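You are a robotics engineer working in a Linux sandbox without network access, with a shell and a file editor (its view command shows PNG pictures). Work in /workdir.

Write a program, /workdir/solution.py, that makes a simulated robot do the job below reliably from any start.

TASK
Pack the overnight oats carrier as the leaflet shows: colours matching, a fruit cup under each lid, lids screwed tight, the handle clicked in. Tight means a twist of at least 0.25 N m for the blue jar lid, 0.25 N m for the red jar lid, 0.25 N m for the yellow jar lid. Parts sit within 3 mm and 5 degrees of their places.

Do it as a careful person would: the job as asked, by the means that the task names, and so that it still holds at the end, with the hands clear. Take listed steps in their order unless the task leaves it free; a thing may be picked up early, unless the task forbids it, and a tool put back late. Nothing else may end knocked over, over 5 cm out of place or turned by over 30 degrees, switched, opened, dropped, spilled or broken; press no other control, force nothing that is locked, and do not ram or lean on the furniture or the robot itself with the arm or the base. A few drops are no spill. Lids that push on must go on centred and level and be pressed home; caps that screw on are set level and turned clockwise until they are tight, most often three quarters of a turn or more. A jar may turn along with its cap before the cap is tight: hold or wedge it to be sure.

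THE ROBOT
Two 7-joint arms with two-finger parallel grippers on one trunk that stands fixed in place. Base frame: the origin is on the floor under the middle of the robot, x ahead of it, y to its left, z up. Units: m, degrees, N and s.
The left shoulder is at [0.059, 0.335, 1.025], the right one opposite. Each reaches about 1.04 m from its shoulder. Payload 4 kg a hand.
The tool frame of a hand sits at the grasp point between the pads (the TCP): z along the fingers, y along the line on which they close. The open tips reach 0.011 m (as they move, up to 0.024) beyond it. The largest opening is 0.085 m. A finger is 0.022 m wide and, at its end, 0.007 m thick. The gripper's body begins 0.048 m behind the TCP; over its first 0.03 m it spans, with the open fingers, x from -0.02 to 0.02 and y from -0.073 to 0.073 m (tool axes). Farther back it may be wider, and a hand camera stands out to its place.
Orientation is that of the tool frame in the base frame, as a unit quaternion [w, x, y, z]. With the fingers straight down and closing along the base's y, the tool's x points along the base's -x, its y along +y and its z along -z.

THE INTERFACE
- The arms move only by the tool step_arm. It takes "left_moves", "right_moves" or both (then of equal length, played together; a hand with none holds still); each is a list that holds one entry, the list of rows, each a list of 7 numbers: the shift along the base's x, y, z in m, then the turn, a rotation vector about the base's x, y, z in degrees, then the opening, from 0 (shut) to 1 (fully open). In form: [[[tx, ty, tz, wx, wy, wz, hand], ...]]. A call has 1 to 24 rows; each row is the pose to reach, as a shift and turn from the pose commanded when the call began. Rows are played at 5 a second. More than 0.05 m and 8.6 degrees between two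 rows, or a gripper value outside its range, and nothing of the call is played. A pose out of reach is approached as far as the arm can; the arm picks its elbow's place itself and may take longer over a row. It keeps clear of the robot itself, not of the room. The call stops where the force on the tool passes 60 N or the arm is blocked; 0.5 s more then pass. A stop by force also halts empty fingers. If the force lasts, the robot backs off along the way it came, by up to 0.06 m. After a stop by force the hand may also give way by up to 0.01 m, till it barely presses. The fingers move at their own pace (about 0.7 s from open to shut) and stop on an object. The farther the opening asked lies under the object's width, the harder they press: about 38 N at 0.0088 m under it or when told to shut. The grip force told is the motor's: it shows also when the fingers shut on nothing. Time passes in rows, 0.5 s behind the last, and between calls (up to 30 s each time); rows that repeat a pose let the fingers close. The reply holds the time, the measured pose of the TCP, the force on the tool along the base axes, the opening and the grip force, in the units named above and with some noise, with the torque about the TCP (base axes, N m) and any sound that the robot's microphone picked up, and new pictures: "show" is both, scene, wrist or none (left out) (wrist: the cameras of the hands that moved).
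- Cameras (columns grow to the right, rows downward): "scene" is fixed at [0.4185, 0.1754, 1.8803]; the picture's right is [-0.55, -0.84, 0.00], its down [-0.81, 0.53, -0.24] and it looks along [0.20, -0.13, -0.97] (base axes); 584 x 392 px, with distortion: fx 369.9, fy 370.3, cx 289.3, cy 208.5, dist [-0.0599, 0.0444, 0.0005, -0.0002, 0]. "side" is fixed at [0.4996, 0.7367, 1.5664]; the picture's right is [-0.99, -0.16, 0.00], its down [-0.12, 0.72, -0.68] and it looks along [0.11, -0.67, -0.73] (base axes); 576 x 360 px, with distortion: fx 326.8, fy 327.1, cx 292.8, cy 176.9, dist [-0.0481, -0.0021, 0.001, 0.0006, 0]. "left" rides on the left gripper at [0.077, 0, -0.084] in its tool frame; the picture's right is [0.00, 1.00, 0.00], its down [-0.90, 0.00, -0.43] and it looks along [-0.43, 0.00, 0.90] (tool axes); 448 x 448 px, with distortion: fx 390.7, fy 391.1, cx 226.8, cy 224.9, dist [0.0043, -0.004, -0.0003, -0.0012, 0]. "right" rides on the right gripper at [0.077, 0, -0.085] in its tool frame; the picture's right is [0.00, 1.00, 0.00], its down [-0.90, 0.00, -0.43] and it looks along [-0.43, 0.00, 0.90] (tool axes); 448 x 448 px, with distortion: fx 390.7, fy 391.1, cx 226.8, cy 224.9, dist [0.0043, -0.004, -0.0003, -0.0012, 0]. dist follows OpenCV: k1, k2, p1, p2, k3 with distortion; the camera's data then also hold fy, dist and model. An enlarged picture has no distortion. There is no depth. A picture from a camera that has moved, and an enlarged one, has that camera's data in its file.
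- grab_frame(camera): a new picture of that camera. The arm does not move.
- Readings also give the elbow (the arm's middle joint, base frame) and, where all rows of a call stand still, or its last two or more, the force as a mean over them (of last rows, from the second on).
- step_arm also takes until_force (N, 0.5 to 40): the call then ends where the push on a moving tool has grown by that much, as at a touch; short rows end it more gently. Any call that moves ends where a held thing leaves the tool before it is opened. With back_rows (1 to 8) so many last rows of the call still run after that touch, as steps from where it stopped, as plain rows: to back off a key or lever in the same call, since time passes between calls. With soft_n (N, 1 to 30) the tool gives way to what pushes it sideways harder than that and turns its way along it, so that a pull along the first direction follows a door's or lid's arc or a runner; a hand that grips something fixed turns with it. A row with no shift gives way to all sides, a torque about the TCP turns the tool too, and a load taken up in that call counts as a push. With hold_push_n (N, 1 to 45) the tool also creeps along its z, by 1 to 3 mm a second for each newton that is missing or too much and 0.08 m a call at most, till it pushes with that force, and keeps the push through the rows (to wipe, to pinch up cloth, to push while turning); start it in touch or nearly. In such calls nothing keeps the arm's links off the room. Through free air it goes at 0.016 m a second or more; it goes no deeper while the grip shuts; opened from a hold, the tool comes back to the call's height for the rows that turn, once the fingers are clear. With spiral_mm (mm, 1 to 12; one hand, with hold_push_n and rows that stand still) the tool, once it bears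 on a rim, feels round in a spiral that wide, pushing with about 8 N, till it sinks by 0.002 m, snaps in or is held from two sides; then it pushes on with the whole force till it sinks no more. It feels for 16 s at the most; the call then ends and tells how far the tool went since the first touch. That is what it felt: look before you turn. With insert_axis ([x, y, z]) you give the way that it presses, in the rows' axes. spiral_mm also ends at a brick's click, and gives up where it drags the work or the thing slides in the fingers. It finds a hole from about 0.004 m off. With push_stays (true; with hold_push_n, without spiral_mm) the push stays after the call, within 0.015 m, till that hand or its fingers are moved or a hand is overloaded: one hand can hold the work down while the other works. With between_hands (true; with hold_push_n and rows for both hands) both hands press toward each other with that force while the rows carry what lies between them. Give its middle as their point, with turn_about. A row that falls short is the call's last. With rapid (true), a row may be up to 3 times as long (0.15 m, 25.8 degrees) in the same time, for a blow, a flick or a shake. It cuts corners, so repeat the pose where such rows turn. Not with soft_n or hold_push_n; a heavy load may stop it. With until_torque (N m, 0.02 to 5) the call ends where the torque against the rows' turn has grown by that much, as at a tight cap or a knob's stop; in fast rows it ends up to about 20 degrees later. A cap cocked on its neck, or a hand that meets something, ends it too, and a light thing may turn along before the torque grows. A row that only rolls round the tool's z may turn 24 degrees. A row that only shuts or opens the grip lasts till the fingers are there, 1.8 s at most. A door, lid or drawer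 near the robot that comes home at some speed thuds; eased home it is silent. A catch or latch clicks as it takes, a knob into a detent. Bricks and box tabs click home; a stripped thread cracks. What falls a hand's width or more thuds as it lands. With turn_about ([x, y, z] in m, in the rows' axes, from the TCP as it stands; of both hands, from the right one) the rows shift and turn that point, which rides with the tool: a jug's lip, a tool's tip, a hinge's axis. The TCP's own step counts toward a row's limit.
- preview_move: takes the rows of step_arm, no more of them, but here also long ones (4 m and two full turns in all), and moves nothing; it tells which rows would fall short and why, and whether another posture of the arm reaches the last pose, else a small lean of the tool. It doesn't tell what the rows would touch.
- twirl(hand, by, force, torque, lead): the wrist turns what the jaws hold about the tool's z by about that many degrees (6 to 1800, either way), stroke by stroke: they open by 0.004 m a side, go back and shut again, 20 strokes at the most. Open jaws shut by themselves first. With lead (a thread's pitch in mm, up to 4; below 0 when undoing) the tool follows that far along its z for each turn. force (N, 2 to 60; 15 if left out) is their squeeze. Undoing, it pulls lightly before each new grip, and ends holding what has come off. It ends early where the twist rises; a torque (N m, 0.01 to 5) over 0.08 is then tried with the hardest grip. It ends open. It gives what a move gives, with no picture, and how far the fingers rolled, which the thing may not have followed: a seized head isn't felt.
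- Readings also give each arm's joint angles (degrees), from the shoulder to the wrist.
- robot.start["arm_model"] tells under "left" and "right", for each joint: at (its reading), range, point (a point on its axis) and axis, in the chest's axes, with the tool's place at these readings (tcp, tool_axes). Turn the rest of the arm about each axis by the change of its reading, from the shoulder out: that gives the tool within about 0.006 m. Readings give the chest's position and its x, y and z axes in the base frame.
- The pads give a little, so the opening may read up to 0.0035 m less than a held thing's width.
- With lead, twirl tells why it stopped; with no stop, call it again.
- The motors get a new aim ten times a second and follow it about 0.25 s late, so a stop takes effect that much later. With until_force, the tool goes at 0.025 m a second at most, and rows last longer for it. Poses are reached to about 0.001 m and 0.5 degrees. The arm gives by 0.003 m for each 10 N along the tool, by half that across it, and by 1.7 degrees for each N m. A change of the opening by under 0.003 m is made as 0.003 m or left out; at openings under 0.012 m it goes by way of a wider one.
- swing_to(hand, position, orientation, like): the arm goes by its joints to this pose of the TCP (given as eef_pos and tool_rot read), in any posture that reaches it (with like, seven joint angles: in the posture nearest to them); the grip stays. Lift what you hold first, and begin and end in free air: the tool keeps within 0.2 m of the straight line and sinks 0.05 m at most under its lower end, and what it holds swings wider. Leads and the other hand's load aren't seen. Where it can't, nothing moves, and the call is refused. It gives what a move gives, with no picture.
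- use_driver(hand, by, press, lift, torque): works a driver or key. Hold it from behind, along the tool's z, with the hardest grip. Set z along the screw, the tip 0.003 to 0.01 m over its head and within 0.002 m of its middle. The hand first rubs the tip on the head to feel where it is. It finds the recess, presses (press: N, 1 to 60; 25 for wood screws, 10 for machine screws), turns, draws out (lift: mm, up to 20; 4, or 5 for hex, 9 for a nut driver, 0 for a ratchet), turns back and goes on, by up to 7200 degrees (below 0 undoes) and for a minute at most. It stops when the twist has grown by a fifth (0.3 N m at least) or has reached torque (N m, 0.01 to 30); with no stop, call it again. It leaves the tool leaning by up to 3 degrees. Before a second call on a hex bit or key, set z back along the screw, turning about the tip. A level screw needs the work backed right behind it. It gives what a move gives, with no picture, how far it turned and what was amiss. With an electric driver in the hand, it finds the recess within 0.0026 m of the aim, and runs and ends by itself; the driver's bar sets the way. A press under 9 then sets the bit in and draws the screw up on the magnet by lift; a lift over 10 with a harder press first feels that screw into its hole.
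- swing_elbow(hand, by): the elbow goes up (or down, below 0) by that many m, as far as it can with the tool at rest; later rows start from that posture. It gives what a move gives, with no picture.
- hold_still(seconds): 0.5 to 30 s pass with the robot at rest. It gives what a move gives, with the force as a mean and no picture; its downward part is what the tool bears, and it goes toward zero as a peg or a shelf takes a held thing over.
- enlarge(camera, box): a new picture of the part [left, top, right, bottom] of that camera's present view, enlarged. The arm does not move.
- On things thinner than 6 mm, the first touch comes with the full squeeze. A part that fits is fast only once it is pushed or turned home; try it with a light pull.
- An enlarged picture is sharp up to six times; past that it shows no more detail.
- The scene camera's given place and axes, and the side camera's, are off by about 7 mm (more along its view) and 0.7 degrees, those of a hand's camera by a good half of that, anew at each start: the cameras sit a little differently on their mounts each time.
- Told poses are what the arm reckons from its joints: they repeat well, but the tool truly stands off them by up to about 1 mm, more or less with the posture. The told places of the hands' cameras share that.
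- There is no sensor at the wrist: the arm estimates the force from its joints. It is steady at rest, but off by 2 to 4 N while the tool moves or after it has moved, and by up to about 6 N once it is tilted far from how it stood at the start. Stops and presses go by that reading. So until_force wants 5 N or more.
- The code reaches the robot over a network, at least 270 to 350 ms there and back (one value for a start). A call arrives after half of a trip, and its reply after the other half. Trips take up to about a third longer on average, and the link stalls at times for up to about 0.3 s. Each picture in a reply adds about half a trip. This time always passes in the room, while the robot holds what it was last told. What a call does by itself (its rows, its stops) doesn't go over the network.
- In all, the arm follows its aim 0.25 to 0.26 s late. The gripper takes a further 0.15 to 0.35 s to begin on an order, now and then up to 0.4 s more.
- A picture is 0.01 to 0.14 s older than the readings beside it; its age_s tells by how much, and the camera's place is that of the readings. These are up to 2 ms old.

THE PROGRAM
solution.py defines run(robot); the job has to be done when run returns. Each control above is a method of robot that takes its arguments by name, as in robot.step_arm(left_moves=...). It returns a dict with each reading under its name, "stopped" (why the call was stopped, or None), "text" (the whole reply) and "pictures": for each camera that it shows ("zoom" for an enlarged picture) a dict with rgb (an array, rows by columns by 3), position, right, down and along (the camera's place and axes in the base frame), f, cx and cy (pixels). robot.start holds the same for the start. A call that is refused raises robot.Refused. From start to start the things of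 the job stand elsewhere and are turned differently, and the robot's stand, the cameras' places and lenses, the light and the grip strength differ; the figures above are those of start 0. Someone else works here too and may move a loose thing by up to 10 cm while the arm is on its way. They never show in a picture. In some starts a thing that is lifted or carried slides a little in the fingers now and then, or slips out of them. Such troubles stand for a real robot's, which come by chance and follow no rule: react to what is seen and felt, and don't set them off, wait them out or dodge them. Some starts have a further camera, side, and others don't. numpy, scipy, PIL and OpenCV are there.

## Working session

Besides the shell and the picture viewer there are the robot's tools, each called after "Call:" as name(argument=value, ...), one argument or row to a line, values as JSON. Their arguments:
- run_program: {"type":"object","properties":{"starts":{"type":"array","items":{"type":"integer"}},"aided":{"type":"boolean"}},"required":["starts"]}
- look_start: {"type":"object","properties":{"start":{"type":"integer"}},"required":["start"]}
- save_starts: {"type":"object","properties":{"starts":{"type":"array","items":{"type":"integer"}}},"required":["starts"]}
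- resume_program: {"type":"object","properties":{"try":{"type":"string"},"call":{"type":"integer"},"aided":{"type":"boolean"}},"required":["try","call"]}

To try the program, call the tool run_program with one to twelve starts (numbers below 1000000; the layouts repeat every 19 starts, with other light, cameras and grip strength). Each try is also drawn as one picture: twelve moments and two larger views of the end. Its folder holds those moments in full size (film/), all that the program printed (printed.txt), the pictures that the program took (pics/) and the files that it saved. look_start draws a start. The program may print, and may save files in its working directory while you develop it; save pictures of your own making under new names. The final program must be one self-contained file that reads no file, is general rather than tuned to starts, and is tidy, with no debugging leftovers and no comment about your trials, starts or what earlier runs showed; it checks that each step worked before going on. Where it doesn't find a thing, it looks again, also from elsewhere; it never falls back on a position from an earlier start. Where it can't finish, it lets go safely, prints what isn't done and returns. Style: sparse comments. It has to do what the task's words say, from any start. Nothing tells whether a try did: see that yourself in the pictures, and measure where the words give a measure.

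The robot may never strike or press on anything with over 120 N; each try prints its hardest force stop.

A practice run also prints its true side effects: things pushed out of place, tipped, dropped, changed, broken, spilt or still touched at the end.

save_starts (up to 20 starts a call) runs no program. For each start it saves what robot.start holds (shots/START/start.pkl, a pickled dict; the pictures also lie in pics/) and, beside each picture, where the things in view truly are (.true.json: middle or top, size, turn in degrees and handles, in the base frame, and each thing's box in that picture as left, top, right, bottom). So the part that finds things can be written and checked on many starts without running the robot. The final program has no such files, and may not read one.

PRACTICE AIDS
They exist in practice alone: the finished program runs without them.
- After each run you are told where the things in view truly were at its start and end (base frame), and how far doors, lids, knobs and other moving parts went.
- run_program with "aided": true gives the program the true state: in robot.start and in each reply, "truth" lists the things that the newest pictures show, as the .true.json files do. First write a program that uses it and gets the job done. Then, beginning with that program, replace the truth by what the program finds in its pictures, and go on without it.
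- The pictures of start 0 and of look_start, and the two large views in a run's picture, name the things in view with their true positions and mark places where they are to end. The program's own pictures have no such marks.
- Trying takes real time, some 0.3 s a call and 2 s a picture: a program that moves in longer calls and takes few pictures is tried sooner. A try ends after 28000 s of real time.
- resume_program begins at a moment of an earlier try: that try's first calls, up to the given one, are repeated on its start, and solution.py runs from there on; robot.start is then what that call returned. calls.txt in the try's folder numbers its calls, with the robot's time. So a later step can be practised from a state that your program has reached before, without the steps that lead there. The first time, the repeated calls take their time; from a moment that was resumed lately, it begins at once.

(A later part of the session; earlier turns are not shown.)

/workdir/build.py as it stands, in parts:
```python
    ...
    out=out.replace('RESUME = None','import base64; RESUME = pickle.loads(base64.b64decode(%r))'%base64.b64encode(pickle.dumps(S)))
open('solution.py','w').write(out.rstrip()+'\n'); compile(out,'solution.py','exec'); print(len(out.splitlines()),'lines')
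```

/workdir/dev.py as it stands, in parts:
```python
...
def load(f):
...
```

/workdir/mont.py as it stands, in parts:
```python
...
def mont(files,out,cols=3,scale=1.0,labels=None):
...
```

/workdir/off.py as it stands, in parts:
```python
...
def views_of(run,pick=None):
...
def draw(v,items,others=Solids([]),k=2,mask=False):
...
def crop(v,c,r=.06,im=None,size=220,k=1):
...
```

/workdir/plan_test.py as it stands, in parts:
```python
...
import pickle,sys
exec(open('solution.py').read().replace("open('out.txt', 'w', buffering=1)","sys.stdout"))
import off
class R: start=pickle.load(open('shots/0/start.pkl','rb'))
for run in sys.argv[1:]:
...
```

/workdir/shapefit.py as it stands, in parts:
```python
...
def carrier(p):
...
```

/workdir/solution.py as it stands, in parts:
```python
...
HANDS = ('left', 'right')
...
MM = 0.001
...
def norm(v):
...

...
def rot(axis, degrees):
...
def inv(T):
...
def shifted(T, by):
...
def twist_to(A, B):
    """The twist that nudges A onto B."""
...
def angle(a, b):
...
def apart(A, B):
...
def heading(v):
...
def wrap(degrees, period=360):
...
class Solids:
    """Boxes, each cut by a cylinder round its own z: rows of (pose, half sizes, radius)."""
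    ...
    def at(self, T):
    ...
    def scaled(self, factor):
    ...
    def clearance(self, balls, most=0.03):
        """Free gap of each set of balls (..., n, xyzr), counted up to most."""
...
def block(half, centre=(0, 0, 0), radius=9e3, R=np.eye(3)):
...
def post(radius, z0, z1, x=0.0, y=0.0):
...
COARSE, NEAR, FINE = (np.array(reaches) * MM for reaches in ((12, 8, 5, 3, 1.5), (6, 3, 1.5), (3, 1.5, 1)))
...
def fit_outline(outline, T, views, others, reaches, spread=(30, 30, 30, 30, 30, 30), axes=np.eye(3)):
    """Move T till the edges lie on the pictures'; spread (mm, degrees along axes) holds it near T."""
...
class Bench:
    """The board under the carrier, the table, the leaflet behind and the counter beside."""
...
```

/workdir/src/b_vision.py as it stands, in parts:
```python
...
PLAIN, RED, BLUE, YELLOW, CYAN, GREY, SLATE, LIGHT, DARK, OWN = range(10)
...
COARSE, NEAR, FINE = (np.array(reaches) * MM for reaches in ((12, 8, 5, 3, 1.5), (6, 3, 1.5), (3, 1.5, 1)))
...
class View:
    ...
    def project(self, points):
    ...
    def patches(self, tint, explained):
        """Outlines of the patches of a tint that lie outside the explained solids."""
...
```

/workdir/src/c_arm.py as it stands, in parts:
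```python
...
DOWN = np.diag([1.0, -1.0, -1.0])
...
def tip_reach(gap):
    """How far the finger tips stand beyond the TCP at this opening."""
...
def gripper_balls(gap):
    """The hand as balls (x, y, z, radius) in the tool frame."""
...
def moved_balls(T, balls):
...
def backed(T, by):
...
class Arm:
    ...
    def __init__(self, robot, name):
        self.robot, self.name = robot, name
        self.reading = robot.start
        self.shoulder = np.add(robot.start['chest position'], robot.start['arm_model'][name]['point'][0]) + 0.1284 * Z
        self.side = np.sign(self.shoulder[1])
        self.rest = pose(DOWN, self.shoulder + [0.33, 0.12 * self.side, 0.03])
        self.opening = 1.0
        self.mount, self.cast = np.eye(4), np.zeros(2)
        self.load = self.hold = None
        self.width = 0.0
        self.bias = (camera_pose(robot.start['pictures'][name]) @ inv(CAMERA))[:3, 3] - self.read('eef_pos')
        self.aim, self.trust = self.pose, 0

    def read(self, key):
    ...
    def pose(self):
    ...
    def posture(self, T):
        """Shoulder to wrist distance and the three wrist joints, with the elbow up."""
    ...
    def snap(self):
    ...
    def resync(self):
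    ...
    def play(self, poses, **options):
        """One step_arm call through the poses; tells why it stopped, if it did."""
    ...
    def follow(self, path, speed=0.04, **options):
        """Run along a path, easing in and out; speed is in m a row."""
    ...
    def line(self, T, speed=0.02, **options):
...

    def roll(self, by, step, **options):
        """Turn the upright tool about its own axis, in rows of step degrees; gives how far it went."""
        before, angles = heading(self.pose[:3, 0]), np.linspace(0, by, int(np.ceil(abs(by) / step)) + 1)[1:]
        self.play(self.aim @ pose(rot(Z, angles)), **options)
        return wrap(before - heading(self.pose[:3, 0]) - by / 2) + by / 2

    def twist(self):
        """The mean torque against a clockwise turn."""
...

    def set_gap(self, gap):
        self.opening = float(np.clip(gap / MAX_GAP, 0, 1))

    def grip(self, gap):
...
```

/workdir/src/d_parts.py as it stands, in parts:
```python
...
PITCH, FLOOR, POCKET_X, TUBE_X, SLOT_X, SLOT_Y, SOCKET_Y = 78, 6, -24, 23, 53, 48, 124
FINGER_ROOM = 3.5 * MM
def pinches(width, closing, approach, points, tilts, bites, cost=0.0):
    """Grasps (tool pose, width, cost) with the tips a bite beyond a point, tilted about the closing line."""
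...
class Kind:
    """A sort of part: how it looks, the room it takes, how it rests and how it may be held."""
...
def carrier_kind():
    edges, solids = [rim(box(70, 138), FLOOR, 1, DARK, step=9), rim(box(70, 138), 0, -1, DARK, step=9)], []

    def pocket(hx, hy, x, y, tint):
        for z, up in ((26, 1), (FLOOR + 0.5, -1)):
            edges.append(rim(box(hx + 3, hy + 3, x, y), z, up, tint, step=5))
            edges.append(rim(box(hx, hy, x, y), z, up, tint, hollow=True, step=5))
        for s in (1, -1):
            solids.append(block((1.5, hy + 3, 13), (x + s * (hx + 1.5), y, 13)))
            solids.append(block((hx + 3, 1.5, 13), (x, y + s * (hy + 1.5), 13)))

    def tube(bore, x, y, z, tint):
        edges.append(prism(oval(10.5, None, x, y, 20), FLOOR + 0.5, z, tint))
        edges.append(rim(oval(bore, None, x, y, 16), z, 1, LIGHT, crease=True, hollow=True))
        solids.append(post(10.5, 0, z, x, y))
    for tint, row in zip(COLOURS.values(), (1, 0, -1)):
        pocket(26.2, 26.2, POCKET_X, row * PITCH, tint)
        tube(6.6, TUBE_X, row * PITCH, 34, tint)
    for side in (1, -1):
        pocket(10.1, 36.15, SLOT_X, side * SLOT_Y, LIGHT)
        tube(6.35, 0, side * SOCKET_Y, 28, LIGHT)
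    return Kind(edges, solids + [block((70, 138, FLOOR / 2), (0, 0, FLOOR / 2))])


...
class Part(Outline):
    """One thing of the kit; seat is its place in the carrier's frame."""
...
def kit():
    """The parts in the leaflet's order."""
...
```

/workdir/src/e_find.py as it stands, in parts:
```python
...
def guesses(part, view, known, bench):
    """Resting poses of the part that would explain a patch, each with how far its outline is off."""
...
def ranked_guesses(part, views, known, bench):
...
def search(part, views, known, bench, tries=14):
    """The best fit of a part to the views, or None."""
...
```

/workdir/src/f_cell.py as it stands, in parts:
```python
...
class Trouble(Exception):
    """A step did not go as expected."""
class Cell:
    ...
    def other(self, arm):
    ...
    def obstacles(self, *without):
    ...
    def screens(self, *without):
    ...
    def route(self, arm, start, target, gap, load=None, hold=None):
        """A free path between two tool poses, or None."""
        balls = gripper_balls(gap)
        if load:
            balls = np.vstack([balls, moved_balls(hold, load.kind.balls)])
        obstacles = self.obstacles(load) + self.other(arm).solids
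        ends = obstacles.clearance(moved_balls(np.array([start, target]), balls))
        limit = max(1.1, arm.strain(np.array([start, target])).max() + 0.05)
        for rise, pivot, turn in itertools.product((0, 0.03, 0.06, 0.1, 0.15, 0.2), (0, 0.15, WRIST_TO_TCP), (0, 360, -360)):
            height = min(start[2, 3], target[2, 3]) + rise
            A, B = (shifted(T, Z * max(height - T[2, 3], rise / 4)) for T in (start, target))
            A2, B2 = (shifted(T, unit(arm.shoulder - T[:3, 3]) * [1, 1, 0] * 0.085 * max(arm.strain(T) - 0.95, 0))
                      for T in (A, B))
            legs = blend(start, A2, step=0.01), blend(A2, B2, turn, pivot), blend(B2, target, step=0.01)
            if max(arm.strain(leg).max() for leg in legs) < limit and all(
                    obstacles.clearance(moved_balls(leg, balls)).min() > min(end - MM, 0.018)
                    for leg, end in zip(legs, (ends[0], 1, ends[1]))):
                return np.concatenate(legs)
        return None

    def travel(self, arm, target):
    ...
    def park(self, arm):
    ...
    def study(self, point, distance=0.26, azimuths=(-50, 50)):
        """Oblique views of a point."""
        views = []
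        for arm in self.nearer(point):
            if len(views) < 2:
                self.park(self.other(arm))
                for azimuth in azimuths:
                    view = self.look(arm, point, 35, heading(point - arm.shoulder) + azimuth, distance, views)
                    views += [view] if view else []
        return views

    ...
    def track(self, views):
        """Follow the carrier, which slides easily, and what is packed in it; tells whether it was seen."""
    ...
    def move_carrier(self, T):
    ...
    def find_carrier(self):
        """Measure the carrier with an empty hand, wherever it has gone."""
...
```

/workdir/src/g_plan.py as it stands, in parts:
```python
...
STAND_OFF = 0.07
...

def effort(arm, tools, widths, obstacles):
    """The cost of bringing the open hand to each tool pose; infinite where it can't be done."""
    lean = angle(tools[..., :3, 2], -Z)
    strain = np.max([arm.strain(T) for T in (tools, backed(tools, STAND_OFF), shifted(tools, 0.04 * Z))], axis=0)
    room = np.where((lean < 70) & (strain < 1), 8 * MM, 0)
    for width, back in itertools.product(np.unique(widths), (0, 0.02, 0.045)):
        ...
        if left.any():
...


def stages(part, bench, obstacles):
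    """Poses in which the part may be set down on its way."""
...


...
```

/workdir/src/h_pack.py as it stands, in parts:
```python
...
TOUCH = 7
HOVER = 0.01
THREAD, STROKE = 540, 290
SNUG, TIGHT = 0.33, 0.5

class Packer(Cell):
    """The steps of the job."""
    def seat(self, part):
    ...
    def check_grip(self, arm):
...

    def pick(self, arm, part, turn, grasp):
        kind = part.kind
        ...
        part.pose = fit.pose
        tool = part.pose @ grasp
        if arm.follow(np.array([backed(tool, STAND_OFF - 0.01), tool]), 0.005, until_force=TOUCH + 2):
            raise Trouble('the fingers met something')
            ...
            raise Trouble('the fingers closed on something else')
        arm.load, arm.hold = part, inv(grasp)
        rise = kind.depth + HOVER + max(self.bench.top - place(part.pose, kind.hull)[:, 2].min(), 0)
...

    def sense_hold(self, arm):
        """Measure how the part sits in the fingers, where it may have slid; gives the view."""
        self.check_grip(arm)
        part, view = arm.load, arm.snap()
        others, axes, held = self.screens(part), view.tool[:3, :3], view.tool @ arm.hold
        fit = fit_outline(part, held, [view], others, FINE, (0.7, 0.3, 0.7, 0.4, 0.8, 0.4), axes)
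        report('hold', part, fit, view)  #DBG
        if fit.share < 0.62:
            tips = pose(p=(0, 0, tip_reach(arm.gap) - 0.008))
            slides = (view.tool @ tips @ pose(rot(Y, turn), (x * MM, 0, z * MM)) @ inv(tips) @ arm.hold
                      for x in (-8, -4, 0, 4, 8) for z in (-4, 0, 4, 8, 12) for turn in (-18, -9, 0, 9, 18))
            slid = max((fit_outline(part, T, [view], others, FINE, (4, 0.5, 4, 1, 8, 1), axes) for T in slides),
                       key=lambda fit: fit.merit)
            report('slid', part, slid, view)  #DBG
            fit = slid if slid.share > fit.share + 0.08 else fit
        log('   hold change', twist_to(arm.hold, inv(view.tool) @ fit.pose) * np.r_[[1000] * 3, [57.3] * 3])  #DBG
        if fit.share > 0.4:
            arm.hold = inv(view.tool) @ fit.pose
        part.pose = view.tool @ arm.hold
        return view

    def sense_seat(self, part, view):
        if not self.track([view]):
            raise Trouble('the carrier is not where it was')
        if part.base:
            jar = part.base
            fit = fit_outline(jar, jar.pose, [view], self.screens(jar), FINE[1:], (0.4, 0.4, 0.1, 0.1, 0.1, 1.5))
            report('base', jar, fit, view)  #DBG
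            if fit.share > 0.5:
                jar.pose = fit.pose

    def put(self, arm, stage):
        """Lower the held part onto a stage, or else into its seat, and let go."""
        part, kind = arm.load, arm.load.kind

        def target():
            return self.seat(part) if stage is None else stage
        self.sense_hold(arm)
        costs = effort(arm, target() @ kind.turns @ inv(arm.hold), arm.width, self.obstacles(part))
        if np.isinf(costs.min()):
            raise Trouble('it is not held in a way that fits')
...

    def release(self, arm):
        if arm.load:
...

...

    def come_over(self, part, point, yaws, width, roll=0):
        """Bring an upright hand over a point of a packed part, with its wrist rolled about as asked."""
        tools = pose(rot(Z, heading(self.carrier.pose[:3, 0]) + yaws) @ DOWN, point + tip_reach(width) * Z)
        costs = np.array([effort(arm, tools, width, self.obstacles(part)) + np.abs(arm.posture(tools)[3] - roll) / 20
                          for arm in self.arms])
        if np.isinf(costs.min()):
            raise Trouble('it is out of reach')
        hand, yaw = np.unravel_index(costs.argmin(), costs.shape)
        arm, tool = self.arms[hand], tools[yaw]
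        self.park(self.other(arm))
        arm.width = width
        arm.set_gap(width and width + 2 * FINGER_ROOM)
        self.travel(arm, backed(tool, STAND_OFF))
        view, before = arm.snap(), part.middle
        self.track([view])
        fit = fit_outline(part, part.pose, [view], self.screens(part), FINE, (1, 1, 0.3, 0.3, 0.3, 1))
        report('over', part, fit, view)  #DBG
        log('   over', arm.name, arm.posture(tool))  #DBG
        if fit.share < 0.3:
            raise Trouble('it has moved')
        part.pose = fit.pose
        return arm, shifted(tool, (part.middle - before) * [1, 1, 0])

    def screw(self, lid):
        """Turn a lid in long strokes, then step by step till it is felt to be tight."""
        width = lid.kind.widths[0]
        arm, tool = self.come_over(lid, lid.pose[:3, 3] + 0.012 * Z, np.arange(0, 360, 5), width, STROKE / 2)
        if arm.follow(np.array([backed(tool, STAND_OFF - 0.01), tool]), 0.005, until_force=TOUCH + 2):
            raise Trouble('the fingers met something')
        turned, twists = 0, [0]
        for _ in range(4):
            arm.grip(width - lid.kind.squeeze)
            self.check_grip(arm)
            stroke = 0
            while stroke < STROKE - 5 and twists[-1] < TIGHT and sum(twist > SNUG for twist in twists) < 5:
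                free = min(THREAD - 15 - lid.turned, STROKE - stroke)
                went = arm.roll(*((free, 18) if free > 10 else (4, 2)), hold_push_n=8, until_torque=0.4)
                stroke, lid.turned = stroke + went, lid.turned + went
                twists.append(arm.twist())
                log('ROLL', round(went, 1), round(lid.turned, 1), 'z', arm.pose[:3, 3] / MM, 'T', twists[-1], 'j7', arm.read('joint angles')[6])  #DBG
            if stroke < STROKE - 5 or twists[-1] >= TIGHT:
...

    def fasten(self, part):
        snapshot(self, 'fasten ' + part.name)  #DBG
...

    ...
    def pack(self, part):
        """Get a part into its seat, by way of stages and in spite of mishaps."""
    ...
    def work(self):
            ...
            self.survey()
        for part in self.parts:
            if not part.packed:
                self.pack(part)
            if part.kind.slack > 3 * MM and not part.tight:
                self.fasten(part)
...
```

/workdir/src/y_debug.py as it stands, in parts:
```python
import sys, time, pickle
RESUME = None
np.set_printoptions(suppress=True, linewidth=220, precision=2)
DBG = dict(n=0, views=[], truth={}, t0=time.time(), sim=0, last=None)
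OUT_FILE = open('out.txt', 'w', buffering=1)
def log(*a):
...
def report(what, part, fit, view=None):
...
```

```bash
cd /workdir && python3 - <<'EOF'
def sub(f, old, new, n=1):
    s=open(f).read(); assert s.count(old)>=1, (f, old); open(f,'w').write(s.replace(old,new) if n==0 else s.replace(old,new,n))
def between(f, a, b, new):
    s=open(f).read(); i=s.index(a); j=s.index(b,i); open(f,'w').write(s[:i]+new+s[j:])
H='src/h_pack.py'
between(H,"    def sense_hold(self, arm):","    def release(self, arm):",'''    def sense_hold(self, arm):
        """Measure how the part sits in the fingers, where it may have slid; gives the view."""
        self.check_grip(arm)
        part, view = arm.load, arm.snap()
        others, axes, held = self.screens(part), view.tool[:3, :3], view.tool @ arm.hold
        fit = fit_outline(part, held, [view], others, FINE, (0.7, 0.3, 0.7, 0.4, 0.8, 0.4), axes)
        report('hold', part, fit, view)  #DBG
        if fit.share < 0.62:
            tips = view.tool @ pose(p=(0, 0, tip_reach(arm.gap) - 0.008))
            slides = (shifted(tips, axes @ [x * MM, 0, 0] - drop * MM * Z) @ pose(rot(Y, turn)) @ inv(tips) @ held
                      for x in (-4, 0, 4) for drop in range(-4, 32, 4) for turn in (0, -9, 9, -18, 18))
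            slid = max((fit_outline(part, T, [view], others, FINE, (4, 0.5, 4, 1, 8, 1), axes) for T in slides),
                       key=lambda fit: fit.merit)
            report('slid', part, slid, view)  #DBG
            fit = slid if slid.share > max(fit.share + 0.12, 0.62) and slid.found > fit.found else fit
        log('   hold change', twist_to(arm.hold, inv(view.tool) @ fit.pose) * np.r_[[1000] * 3, [57.3] * 3], arm.gap / MM)  #DBG
        if fit.share > 0.36:
            arm.hold = inv(view.tool) @ fit.pose
        arm.firm = fit.share > 0.36 and abs(arm.gap - arm.held_gap) < 2 * MM
        part.pose = view.tool @ arm.hold
        return view

    def sense_seat(self, part, view):
        if not self.track([view]):
            self.find_carrier()
            raise Trouble('the carrier had moved')
        if part.base:
            jar = part.base
            fit = fit_outline(jar, jar.pose, [view], self.screens(jar), FINE[1:], (0.4, 0.4, 0.1, 0.1, 0.1, 1.5))
            report('base', jar, fit, view)  #DBG
            if fit.share > 0.5:
                jar.pose = fit.pose

    def line_up(self, arm, stage, height):
        """Hover with the held part over a stage or its seat; gives the tool pose that puts it there."""
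        part, view = arm.load, self.sense_hold(arm)
        exact = stage is None or stage is part.holder
        for _ in range(6):
            if exact and not arm.firm:
                raise Trouble('it has slid in the fingers')
            tools = (self.seat(part) if stage is None else stage) @ part.kind.turns @ inv(arm.hold)
            costs = effort(arm, tools, arm.width, self.obstacles(part), spare=0)
            if np.isinf(costs.min()):
                raise Trouble('it is not held in a way that fits')
            shift, turn = np.array([apart(shifted(tool, height * Z), view.tool) for tool in tools]).T
            best = np.argmin(costs + np.minimum(turn / 4 + shift * 100, 3))
            hover = shifted(tools[best], height * Z)
            log('   align', shift[best] / MM, turn[best])  #DBG
            if shift[best] < 2 * MM and turn[best] < 2 and _:
                return tools[best]
            if shift[best] > 8 * MM or turn[best] > 6:
                self.travel(arm, shifted(hover, (0.012 if arm.firm else 0.03) * Z))
            if not arm.firm:
                return tools[best]
            arm.line(hover, 0.01)
            view = self.sense_hold(arm)
            if stage is None:
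                self.sense_seat(part, view)
        raise Trouble('it could not be lined up')

    def put(self, arm, stage):
        """Lower the held part onto a stage, or else into its seat, and let go."""
        part, kind = arm.load, arm.load.kind
        exact = stage is None or stage is part.holder
        height = HOVER + kind.depth * exact
        for attempt in range(3):
            tool = self.line_up(arm, stage, height)
            path = np.array([shifted(tool, (height - HOVER / 2) * Z), shifted(tool, -1.5 * MM * Z)])
            arm.follow(path, 0.002, until_force=TOUCH)
            left = arm.pose[2, 3] - tool[2, 3]
            log('   descent', part.name, 'left', left / MM, 'xy', (arm.pose - tool)[:2, 3] / MM)  #DBG
            if left > kind.slack and attempt and exact:
                arm.play([arm.aim] * 5, hold_push_n=10, spiral_mm=3, insert_axis=[0, 0, -1])
                left = arm.pose[2, 3] - tool[2, 3]
                log('   spiral', part.name, 'left', left / MM, 'xy', (arm.pose - tool)[:2, 3] / MM)  #DBG
            self.check_grip(arm)
            if left < kind.slack or not exact:
                return self.release(arm)
            arm.line(shifted(arm.aim, (height - left) * Z), 0.01)
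        raise Trouble('it does not go in')

''')
sub(H,"arm.load, arm.hold = part, inv(grasp)","arm.load, arm.hold, arm.held_gap = part, inv(grasp), arm.gap")
between(H,"    def come_over(self","    def fasten(self, part):",'''    def come_over(self, part, point, yaws, width, roll=0):
        """Bring an upright hand over a point of a packed part, with its wrist rolled about as asked."""
        tools = pose(rot(Z, heading(self.carrier.pose[:3, 0]) + yaws) @ DOWN, point + tip_reach(width) * Z)
        costs = np.array([effort(arm, tools, width, self.obstacles(part), spare=0)
                          + np.abs(arm.posture(tools)[3] - roll) / 20 for arm in self.arms])
        if np.isinf(costs.min()):
            raise Trouble('it is out of reach')
        hand, yaw = np.unravel_index(costs.argmin(), costs.shape)
        arm, tool = self.arms[hand], tools[yaw]
        self.park(self.other(arm))
        arm.width = width
        arm.set_gap(width and width + 2 * FINGER_ROOM)
        self.travel(arm, backed(tool, STAND_OFF))
        log('   over', arm.name, np.array(arm.posture(tool)))  #DBG
        return arm, tool

    def centre(self, arm, part, tool):
        """The tool pose, corrected by a look at the packed part below."""
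        view, before = arm.snap(), part.middle
        self.track([view])
        fit = fit_outline(part, part.pose, [view], self.screens(part), FINE, (1, 1, 0.3, 0.3, 0.3, 1))
        report('over', part, fit, view)  #DBG
        if fit.share < 0.3:
            raise Trouble('it has moved')
        part.pose = fit.pose
        return shifted(tool, (part.middle - before) * [1, 1, 0])

    def steady(self, arm, point):
        """Hold the carrier by a socket, clear of the other hand as it turns at point."""
        kind, tools = self.carrier.kind, self.carrier.pose @ self.carrier.kind.grasps
        swept = Solids([post(80, -20, 60), post(110, 50, 400)]).scaled(MM).at(pose(p=point))
        costs = effort(arm, tools, kind.widths, self.obstacles() + swept) + kind.costs - 5 * norm(tools[:, :3, 3] - point)
        if np.isinf(costs.min()):
            raise Trouble('the carrier cannot be held')
        arm.width, grasp = kind.widths[0], kind.grasps[costs.argmin()]
        log('   steady', arm.name, costs.min(), grasp[:3, 3] / MM, grasp[:3, 2])  #DBG
        arm.set_gap(arm.width + 2 * FINGER_ROOM)
        self.travel(arm, backed(self.carrier.pose @ grasp, STAND_OFF))
        if not self.track([arm.snap()]):
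            raise Trouble('the carrier had moved')
        self.close_on(arm, self.carrier.pose @ grasp, kind.squeeze)

    def screw(self, lid):
        """Turn a lid in long strokes, the last part slowly, till it is felt to be tight."""
        width = lid.kind.widths[0]
        arm, tool = self.come_over(lid, lid.pose[:3, 3] + 0.012 * Z, np.arange(0, 360, 5), width, STROKE / 2)
        self.steady(self.other(arm), tool[:3, 3])
        tool = self.centre(arm, lid, tool)
        self.close_on(arm, tool, lid.kind.squeeze)
        stroke, tight = 0, False
        def state():  #DBG
            arm.snap(); log('TRUTH', [(t['name'], t['yaw'], t['centre']) for t in DBG['last'].get('truth') or [] if 'carrier' in t['name'] or (t['name'].startswith(lid.name.split()[0]) and 'jar' in t['name'])])  #DBG
        state()  #DBG
        for _ in range(10):
            if stroke > STROKE - 20:
                arm.grip(width + 2 * FINGER_ROOM)
                arm.resync()
                arm.roll(-stroke, 20)
                arm.line(shifted(tool, -2 * MM * Z))
                arm.grip(width - lid.kind.squeeze)
                stroke = 0
            self.check_grip(arm)
            free = min(THREAD - 15 - lid.turned, STROKE - stroke)
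            by, step = (free, 18) if free > 10 else (min(48, STROKE - stroke), 2)
            went, stopped = arm.roll(by, step, hold_push_n=8, until_torque=TIGHT)
            stroke, lid.turned, tight = stroke + went, lid.turned + went, 'torque' in (stopped or '')
            log('ROLL', round(went, 1), round(lid.turned, 1), 'z', arm.pose[:3, 3] / MM, 'T', arm.read('ft_torque'), self.other(arm).read('ft_force'), 'j7', arm.read('joint angles')[6])  #DBG
            if stopped:
                break
        state()  #DBG
        for q in (0.55, 0.7, 0.9, 1.2, 1.6):  #DBG
            went, stopped = arm.roll(14, 2, hold_push_n=8, until_torque=q); log('EXTRA', q, went, arm.pose[2, 3] / MM, arm.read('ft_torque'), stopped); state()  #DBG
            if not stopped: break  #DBG
        self.release(arm)
        self.release(self.other(arm))
        return tight

    def click(self, handle):
        """Press the handle home with the tips of the shut fingers."""
        arm, tool = self.come_over(handle, handle.middle + 0.01 * Z, np.array([0, 180]), 0)
        tool = self.centre(arm, handle, tool)
        if not arm.follow(np.array([backed(tool, 0.01), backed(tool, -0.006)]), 0.005, until_force=TOUCH):
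            raise Trouble('the fingers did not meet it')
        log('touched', (arm.pose - tool)[:3, 3] / MM)  #DBG
        for push in (10, 20, 30, 45):
            arm.play([arm.aim] * 10, hold_push_n=push)
            log('pressed', push, (arm.pose - tool)[:3, 3] / MM, list(arm.reading) if push == 10 else '')  #DBG
            if 'click' in arm.reading['text']:
                break
        heard = 'click' in arm.reading['text']
        arm.line(backed(tool, STAND_OFF))
        return heard

''')
between(H,"        tool = part.pose @ grasp\n","        arm.load, arm.hold, arm.held_gap","        self.close_on(arm, part.pose @ grasp, kind.squeeze)\n")
sub(H,"    def pick(self, arm, part, turn, grasp):",'''    def close_on(self, arm, tool, squeeze):
        if arm.follow(np.array([backed(tool, STAND_OFF - 0.01), tool]), 0.005, until_force=TOUCH + 2):
            raise Trouble('the fingers met something')
        arm.grip(arm.width - squeeze)
        log('gripped', arm.gap / MM, arm.read('finger_force'), arm.read('ft_force'))  #DBG
        self.check_grip(arm)
        if arm.gap > arm.width + 3 * MM:
            raise Trouble('the fingers closed on something else')

    def pick(self, arm, part, turn, grasp):''')
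sub(H,"SNUG, TIGHT = 0.33, 0.5","TIGHT = 0.55")
sub(H,"        for part in self.parts:\n            if not part.packed:\n                self.pack(part)","        for part in self.parts:\n            if SKIP(part): continue  #DBG\n            if not part.packed:\n                self.pack(part)")
sub('src/y_debug.py',"RESUME = None\n","RESUME = None\nSKIP = lambda part: not ('blue' in part.name or 'spoon' in part.name or 'handle' in part.name)\n")
C='src/c_arm.py'
between(C,"    def roll(self","    def set_gap",'''    def roll(self, by, step, **options):
        """Turn the upright tool about its own axis in rows of step degrees; gives how far, and any stop."""
        before, angles = heading(self.pose[:3, 0]), np.linspace(0, by, int(np.ceil(abs(by) / step)) + 1)[1:]
        stopped = self.play(self.aim @ pose(rot(Z, angles)), **options)
        return wrap(before - heading(self.pose[:3, 0]) - by / 2) + by / 2, stopped

''')
sub(C,"        self.width = 0.0\n","        self.width = self.held_gap = 0.0\n        self.firm = True\n")
G='src/g_plan.py'
between(G,"def effort(","def stages(",'''def effort(arm, tools, widths, obstacles, spare=1):
    """The cost of bringing the open hand to each tool pose; infinite where that leaves too little to spare."""
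    lean = angle(tools[..., :3, 2], -Z)
    strain = np.max([arm.strain(T) for T in (tools, backed(tools, STAND_OFF), shifted(tools, 0.04 * Z))], axis=0)
    room, least = np.where((lean < 78 - 8 * spare) & (strain < 1.08 - 0.08 * spare), 8 * MM, 0), (0.1 + 1.4 * spare) * MM
    for width, back in itertools.product(np.unique(widths), (0, 0.02, 0.045)):
        left = (room > least) & (widths == width)
        if left.any():
            balls = moved_balls(backed(tools[left], back), gripper_balls(width + 2 * FINGER_ROOM))
            room[left] = np.minimum(room[left], obstacles.clearance(balls, 8 * MM))
    return np.where(room > least, strain ** 2 + (lean / 55) ** 2 + 2 * (1 - room / (8 * MM)) ** 2, np.inf)


''')
D='src/d_parts.py'
sub(D,"    return Kind(edges, solids + [block((70, 138, FLOOR / 2), (0, 0, FLOOR / 2))])","""    grasps = [grasp for side in (1, -1) for yaw in (0, -20, 20) for grasp in pinches(
        21, rot(Z, yaw) @ X, -Z, [(0, side * SOCKET_Y, 23)], range(-60, 61, 15), (9,), abs(yaw) / 100)]
    return Kind(edges, solids + [block((70, 138, FLOOR / 2), (0, 0, FLOOR / 2))], grasps=grasps)""")
F='src/f_cell.py'
sub(F,"            if len(views) < 2:\n","            if len(views) < 2 and not arm.load:\n")
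sub(F,"moved_balls(hold, load.kind.balls)])","moved_balls(hold, load.kind.balls + [0, 0, 0, 0.01])])")
EOF
python3 build.py; cat > /tmp/t.py <<'EOF'
import pickle,sys
exec(open('solution.py').read().replace("open('out.txt', 'w', buffering=1)","sys.stdout"))
class R: start=pickle.load(open('shots/0/start.pkl','rb'))
c=Packer(R); print(len(c.carrier.kind.grasps))
for y0 in (-.05,0,.05,.1):
  c.carrier.pose=pose(p=(.661,y0,.754)); c.bench=Bench(c.carrier.pose); c.bench.unseen=Solids([])
  for p in c.parts[:9]: p.packed=True
  c.move_carrier(c.carrier.pose)
  for lid in c.parts[6:9]:
    w=.057; yaws=np.arange(0,360,5)
    tools = pose(rot(Z, yaws) @ DOWN, lid.pose[:3,3] + (.012+tip_reach(w)) * Z)
    costs = np.array([effort(arm, tools, w, c.obstacles(lid), spare=0) + np.abs(arm.posture(tools)[3] - 145) / 20 for arm in c.arms])
    h,k=np.unravel_index(costs.argmin(), costs.shape); point=tools[k][:3,3]
    kind, tools = c.carrier.kind, c.carrier.pose @ c.carrier.kind.grasps
    swept = Solids([post(80, -20, 60), post(110, 50, 400)]).scaled(MM).at(pose(p=point))
    cs = effort(c.arms[1-h], tools, kind.widths, c.obstacles() + swept) + kind.costs - 5 * norm(tools[:, :3, 3] - point)
    g=kind.grasps[cs.argmin()]
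    print(y0,lid.name,HANDS[h],costs.min(1),round(cs.min(),2),np.isfinite(cs).sum(),g[:3,3]/MM,g[:3,2],g[:3,0])
EOF
python3 /tmp/t.py
```

```text
1641 lines
54
-0.05 blue lid left [0.58 1.15] -0.37 14 [   0.   -127.88   37.49] [ 0.    0.26 -0.97] [-0.    0.97  0.26]
-0.05 red lid right [0.97 0.81] 0.2 8 [  0.   131.5   35.99] [ 0.   -0.5  -0.87] [ 0.    0.87 -0.5 ]
-0.05 yellow lid right [ inf 0.64] -0.37 15 [  0.   127.88  37.49] [ 0.   -0.26 -0.97] [ 0.    0.97 -0.26]
0 blue lid left [0.56  inf] -0.37 14 [   0.   -127.88   37.49] [ 0.    0.26 -0.97] [-0.    0.97  0.26]
0 red lid left [0.54 0.96] 0.2 7 [   0.   -131.5    35.99] [ 0.    0.5  -0.87] [ 0.   -0.87 -0.5 ]
0 yellow lid right [ inf 0.75] -0.37 14 [  0.   127.88  37.49] [ 0.   -0.26 -0.97] [ 0.    0.97 -0.26]
0.05 blue lid left [0.55  inf] -0.37 15 [   0.   -127.88   37.49] [ 0.    0.26 -0.97] [-0.    0.97  0.26]
0.05 red lid left [0.6  1.33] 0.2 8 [   0.   -131.5    35.99] [ 0.    0.5  -0.87] [ 0.   -0.87 -0.5 ]
0.05 yellow lid left [0.74 0.86] inf 0 [  0.   136.99  30.5 ] [ 0.   -0.87 -0.5 ] [ 0.    0.5  -0.87]
0.1 blue lid left [0.54  inf] -0.36 15 [   0.   -127.88   37.49] [ 0.    0.26 -0.97] [-0.    0.97  0.26]
0.1 red lid left [0.6 inf] 0.2 8 [   0.   -131.5    35.99] [ 0.    0.5  -0.87] [ 0.   -0.87 -0.5 ]
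0.1 yellow lid left [0.57 1.07] inf 0 [  0.   136.99  30.5 ] [ 0.   -0.87 -0.5 ] [ 0.    0.5  -0.87]
```

```bash
cd /workdir && cat t14.py; grep -E "locate (handle|red jar)" runs/014_start7/out.txt runs/014_start18/out.txt | head -24 | cut -c1-170
```

```text
from off import *
for run in sys.argv[1:]:
    V,arms,tr=views_of(run); V=V[:24]
    c=Part('carrier',carrier_kind()); c.pose=pose(p=np.array([x for x in tr if x['name'].startswith('jar carrier')][0]['centre'])-[0,0,.017]); bench=Bench(c.pose)
    parts=kit(); t0=time.time()
    for p in sorted(parts,key=lambda p:p.kind.rank):
        t=time.time()
        f=search(p,V,[c]+[q for q in parts if q.pose is not None],bench); p.pose=f and f.pose
        T=truth_of(p,tr)
        if not f: print(run,p.name,'NOT FOUND'); continue
        e=(box_centre(p)-T['centre'])/MM; tl=angle(f.pose[:3,2],Z)
        if f.share<.65 or norm(e)>2 or abs(tl-T['tilt'])>5 and 'ice' not in p.name: print(run,p.name,f'{f.share:.2f} n {f.found} w {f.witnesses}',e,round(tl),T['tilt'],f'{time.time()-t:.1f}s')
    print(time.time()-t0)
runs/014_start7/out.txt:[45 83s 142] locate red jar  share 0.86 n 262 w 4 [583.5 507.2 789. ] tilt 0.0 yaw 72.6 err [ 0.5 -0.8 -0. ] 0
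runs/014_start7/out.txt:[45 83s 156] locate handle NOT FOUND
runs/014_start7/out.txt:[52 117s 207] locate handle NOT FOUND
runs/014_start7/out.txt:[59 133s 231] locate handle NOT FOUND
runs/014_start7/out.txt:[66 147s 256] locate handle NOT FOUND
runs/014_start7/out.txt:[91 190s 323] locate handle NOT FOUND
runs/014_start7/out.txt:[97 205s 349] locate handle  share 0.54 n 156 w 2 [800.9 100.4 827.9] tilt 0.0 yaw -0.2 err [0.9 0.4 1.9] 0
runs/014_start18/out.txt:[51 98s 176] locate red jar NOT FOUND
runs/014_start18/out.txt:[51 98s 192] locate handle  share 0.59 n 608 w 9 [799.7 100.1 826.8] tilt 0.0 yaw -0.0 err [-0.3  0.1  0.8] 0
runs/014_start18/out.txt:[58 134s 239] locate red jar NOT FOUND
runs/014_start18/out.txt:[64 143s 254] locate red jar NOT FOUND
runs/014_start18/out.txt:[65 148s 262] locate red jar NOT FOUND
runs/014_start18/out.txt:[90 196s 336] locate red jar NOT FOUND
runs/014_start18/out.txt:[96 204s 352] locate red jar NOT FOUND
runs/014_start18/out.txt:[104 225s 385] locate red jar NOT FOUND
runs/014_start18/out.txt:[105 230s 392] locate red jar NOT FOUND
runs/014_start18/out.txt:[130 277s 463] locate red jar  share 0.88 n 314 w 4 [614.1 522.  789.3] tilt 0.0 yaw 0.3 err [0.1 0.  0.3] 0
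```

```bash
cd /workdir && cat > ed.py <<'EOF'
def sub(f, old, new, n=1):
    s=open(f).read(); assert s.count(old)>=1, (f, old); open(f,'w').write(s.replace(old,new) if n==0 else s.replace(old,new,n))
def between(f, a, b, new):
    s=open(f).read(); i=s.index(a); j=s.index(b,i); open(f,'w').write(s[:i]+new+s[j:])
A,B,C,D,E,F,G,H,YD,ZR=['src/'+n+'.py' for n in 'a_base b_vision c_arm d_parts e_find f_cell g_plan h_pack y_debug z_run'.split()]
EOF
python3 - <<'EOF'
from ed import *
sub(H,"def come_over(self, part, point, yaws, width, roll=0):","def come_over(self, part, point, yaws, width, roll=0, handicaps=(0, 0)):")
sub(H,"""        costs = np.array([effort(arm, tools, width, self.obstacles(part), spare=0)
                          + np.abs(arm.posture(tools)[3] - roll) / 20 for arm in self.arms])""","""        costs = np.array([effort(arm, tools, width, self.obstacles(part), spare=0) + handicap
                          + np.abs(arm.posture(tools)[3] - roll) / 20 for arm, handicap in zip(self.arms, handicaps)])""")
between(H,"    def steady(self","        log('   steady'",'''    def steadying(self, arm, point):
        """The cost and grasp with which the arm best holds the carrier while the other hand turns at point."""
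        kind, tools = self.carrier.kind, self.carrier.pose @ self.carrier.kind.grasps
        swept = Solids([post(80, -20, 60), post(110, 50, 400)]).scaled(MM).at(pose(p=point))
        costs = effort(arm, tools, kind.widths, self.obstacles() + swept, spare=0) + kind.costs
        costs -= 5 * norm(tools[:, :3, 3] - point)
        return (costs.min(), kind.grasps[costs.argmin()]) if np.isfinite(costs.min()) else (20, None)

    def steady(self, arm, grasp):
        kind = self.carrier.kind
        arm.width = kind.widths[0]
''')
sub(H,"arm.name, costs.min(), grasp[:3, 3]","arm.name, grasp[:3, 3]")
between(H,"        width = lid.kind.widths[0]\n","        tool = self.centre(arm, lid, tool)",'''        width, point = lid.kind.widths[0], lid.pose[:3, 3] + 0.012 * Z
        costs, grasps = zip(*(self.steadying(self.other(arm), point + 0.02 * Z) for arm in self.arms))
        arm, tool = self.come_over(lid, point, np.arange(0, 360, 5), width, STROKE / 2, costs)
        helper, grasp = self.other(arm), grasps[self.arms.index(arm)]
        if grasp is not None:
            self.steady(helper, grasp)
''')
sub(H,"        self.release(self.other(arm))\n        return tight","        if grasp is not None:\n            self.release(helper)\n        return tight")
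EOF
python3 build.py; cat > /tmp/t2.py <<'EOF'
import sys; sys.path.insert(0,'/workdir')
from off import *
V,arms,tr=views_of('014_start7',range(24)); V=[v for v in V if v]
h=kit()[-1]; T=pose(p=(.8,.1,.754)); c=Part('carrier',carrier_kind()); c.pose=pose(p=(.661,.1,.754))
ims=[];lab=[]
for v in V[:21]:
    f=fit_outline(h.standing,T,[v],c.opaque.at(c.pose),FINE,(1,1,1,.3,.3,.3))
    if f.due>30: ims.append(draw(v,[(h.standing,T)])); lab.append(f'{v.index} {f.share:.2f} {f.due}')
mont(ims[:6],'v/a.png',3,.5,lab); print(lab)
print(fit_outline(h.standing,T,V[:21],c.opaque.at(c.pose),NEAR).share)
G=ranked_guesses(h,V[:21],[c],Bench(c.pose)); print([(round(m*1000,1),(g[:3,3]*1000).round()) for m,g in G[:8]])
EOF
python3 /tmp/t2.py
```

```text
1648 lines
['0 0.59 70.0', '1 0.74 46.0', '2 0.75 51.0', '3 0.46 53.0', '4 0.61 32.0', '5 0.75 210.0', '6 0.33 56.0', '10 0.73 37.0', '11 0.75 44.0', '12 0.55 58.0', '13 0.55 54.0', '14 0.26 50.0', '15 0.73 212.0', '16 0.85 55.0']
0.6415607985480943
[(np.float64(1.5), array([550.,  79., 739.])), (np.float64(1.6), array([620., -26., 754.])), (np.float64(1.7), array([663.,  30., 754.])), (np.float64(2.0), array([765.,  82., 754.])), (np.float64(2.0), array([ 510., -157.,  739.])), (np.float64(2.6), array([ 493., -161.,  739.])), (np.float64(2.6), array([ 747., -488.,  739.])), (np.float64(2.7), array([515., 312., 739.]))]
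```

View /workdir/v/a.png

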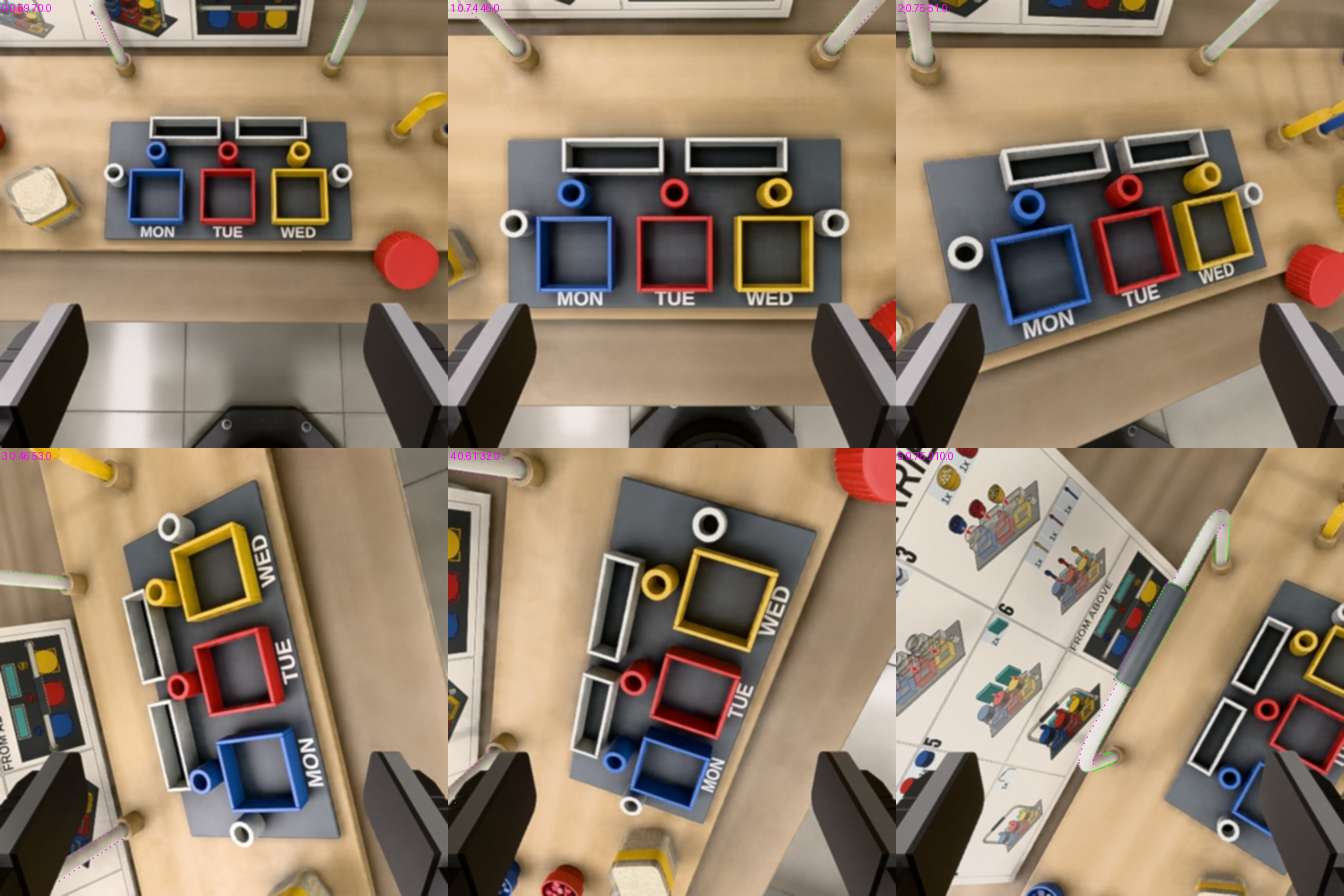

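```bash
cd /workdir && cat > /tmp/t2.py <<'EOF'
import sys; sys.path.insert(0,'/workdir')
from off import *
V,arms,tr=views_of('014_start18',range(32)); V=[v for v in V if v]
j=kit()[1]; T=pose(p=(.614,.522,.754)); c=Part('carrier',carrier_kind()); c.pose=pose(p=(.661,.1,.754))
ims=[];lab=[]
for v in V:
    f=fit_outline(j,T,[v],Solids([]),FINE,(1,1,1,.3,.3,.3))
    if f.due>15: ims.append(crop(v,[.614,.522,.79],.09,draw(v,[(j,T)]),300,2)); lab.append(f'{v.index} {f.share:.2f} {f.due}')
k=[i for i,m in enumerate(ims) if m is not None]
mont([ims[i] for i in k][:8],'v/a.png',4,1,[lab[i] for i in k]); print(lab)
G=ranked_guesses(j,V[:23],[c],Bench(c.pose)); print([(round(m*1000,1),(g[:3,3]*1000).round()) for m,g in G[:6]])
f=search(j,V[:23],[c],Bench(c.pose)); print(f and (f.share,f.pose))
EOF
python3 /tmp/t2.py; grep locate runs/014_start18/out.txt | head -16 | cut -c1-150
```

```text
['2 0.51 73.0', '9 0.36 62.0', '10 0.62 67.0', '11 0.68 84.5', '13 0.84 45.5', '31 0.44 47.5']
[(np.float64(2.0), array([770., -96., 754.])), (np.float64(2.1), array([770., -97., 754.])), (np.float64(2.1), array([ 757., -226.,  780.])), (np.float64(2.1), array([ 692., -244.,  780.])), (np.float64(2.4), array([772., -99., 754.])), (np.float64(3.5), array([ 900., -104.,  764.]))]
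None
[51 98s 153] locate blue lid  share 0.85 n 346 w 6 [ 598.2 -294.9  769.6] tilt 0.0 yaw -23.6 err [-0.8  0.1  1.6] 0
[51 98s 154] locate red lid  share 0.91 n 646 w 11 [ 784.6 -122.2  769.3] tilt 0.0 yaw 6.6 err [-0.4 -0.2  1.3] 0
[51 98s 154] locate yellow lid  share 0.84 n 274 w 4 [ 770.2 -288.9  769.8] tilt 0.0 yaw 6.1 err [-0.8  0.1  1.8] 0
[51 98s 155] locate left ice pack  share 0.93 n 455 w 7 [ 619.  -172.9  784.2] tilt 0.0 yaw 119.3 err [-1.   0.1  1.2] 0
[51 98s 155] locate right ice pack  share 0.80 n 340 w 6 [594.5 470.  783.6] tilt 0.0 yaw 4.6 err [ 0.5 -0.   0.6] 0
[51 98s 157] locate blue cup  share 0.78 n 778 w 13 [735.6 294.8 767.8] tilt 0.0 yaw -30.5 err [-0.4 -0.2  0.8] 0
[51 98s 158] locate red cup  share 0.75 n 415 w 5 [709.9 379.7 768.2] tilt 0.0 yaw 1.1 err [-0.1 -0.3  1.2] 0
[51 98s 163] locate yellow cup  share 0.72 n 330 w 5 [738.8 483.5 767.7] tilt 0.0 yaw 33.9 err [-0.2 -0.5  0.7] 0
[51 98s 164] locate blue spoon  share 0.78 n 200 w 6 [ 714.9 -149.5  804.9] tilt 0.0 yaw -0.7 err [-0.1  0.5 -1.1] 0
[51 98s 166] locate red spoon  share 0.76 n 222 w 5 [ 714.7 -205.1  804.4] tilt 0.0 yaw 0.4 err [-0.3 -0.1 -1.6] 0
[51 98s 168] locate yellow spoon  share 0.83 n 301 w 9 [714.4 -94.3 807.2] tilt 0.0 yaw -1.4 err [-0.6  0.7  1.2] 0
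[51 98s 169] locate blue jar  share 0.79 n 286 w 3 [637.1 393.8 790.3] tilt 0.0 yaw 87.0 err [ 0.1 -0.2  1.3] 0
[51 98s 176] locate red jar NOT FOUND
[51 98s 178] locate yellow jar  share 0.87 n 512 w 8 [624.8 299.8 789.5] tilt 0.0 yaw 0.2 err [-0.2 -0.2  0.5] 0
[51 98s 192] locate handle  share 0.59 n 608 w 9 [799.7 100.1 826.8] tilt 0.0 yaw -0.0 err [-0.3  0.1  0.8] 0
[58 134s 239] locate red jar NOT FOUND
```

View /workdir/v/a.png

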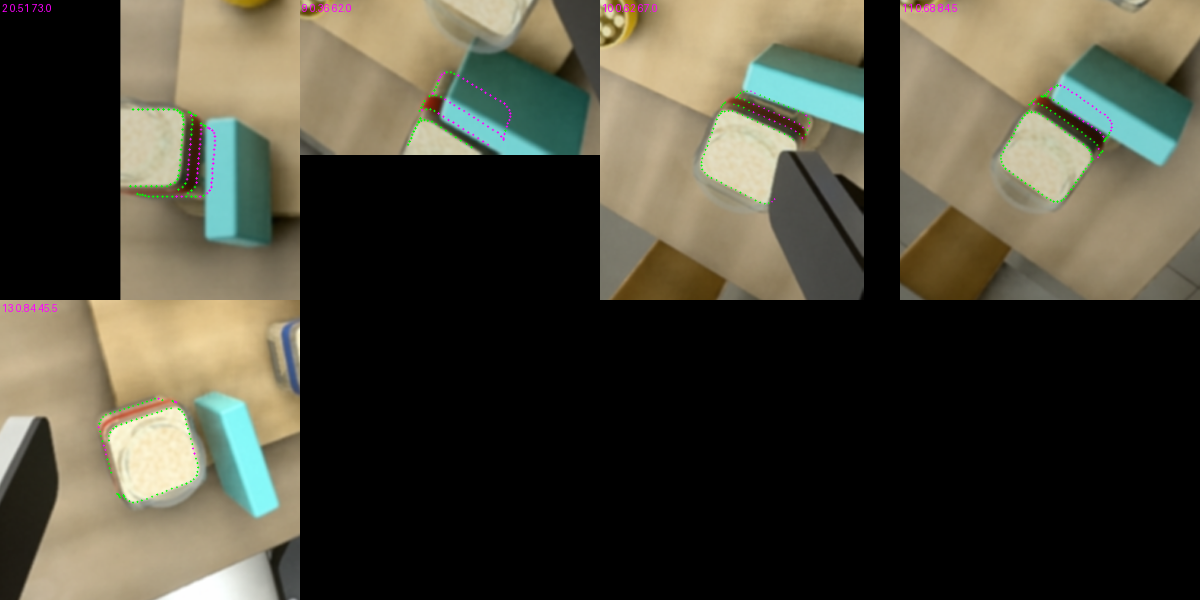

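```bash
cd /workdir && cat > /tmp/t2.py <<'EOF'
import sys; sys.path.insert(0,'/workdir')
from off import *
V,arms,tr=views_of('014_start18',range(23)); V=[v for v in V if v]
j=kit()[1]; T=pose(p=(.614,.522,.754)); c=Part('carrier',carrier_kind()); c.pose=pose(p=(.661,.1,.754)); b=Bench(c.pose)
for i in (2,9,10,11,13):
    v=V[i]; px=v.project(np.array([[.614,.522,.79]]))[0][0]
    print(i,px,[(cv2.contourArea(p.astype(np.float32)),p.mean(0)) for p in v.patches(RED,Solids([])) if norm(p.mean(0)-px)<60])
    print('   ',[(round(m*1000,1),(g[:3,3]*1000).round(),round(heading(g[:3,0])),round(angle(g[:3,2],Z))) for m,g in sorted(guesses(j,v,[c],b),key=lambda g:g[0]) if norm(g[:3,3]-T[:3,3])<.1][:3])
EOF
python3 /tmp/t2.py
```

```text
2 [ 17.01 210.03] []
    []
9 [315.24 444.99] []
    []
10 [361.63 298.07] []
    []
11 [213.41 206.55] []
    []
13 [170.42 321.9 ] []
    []
```

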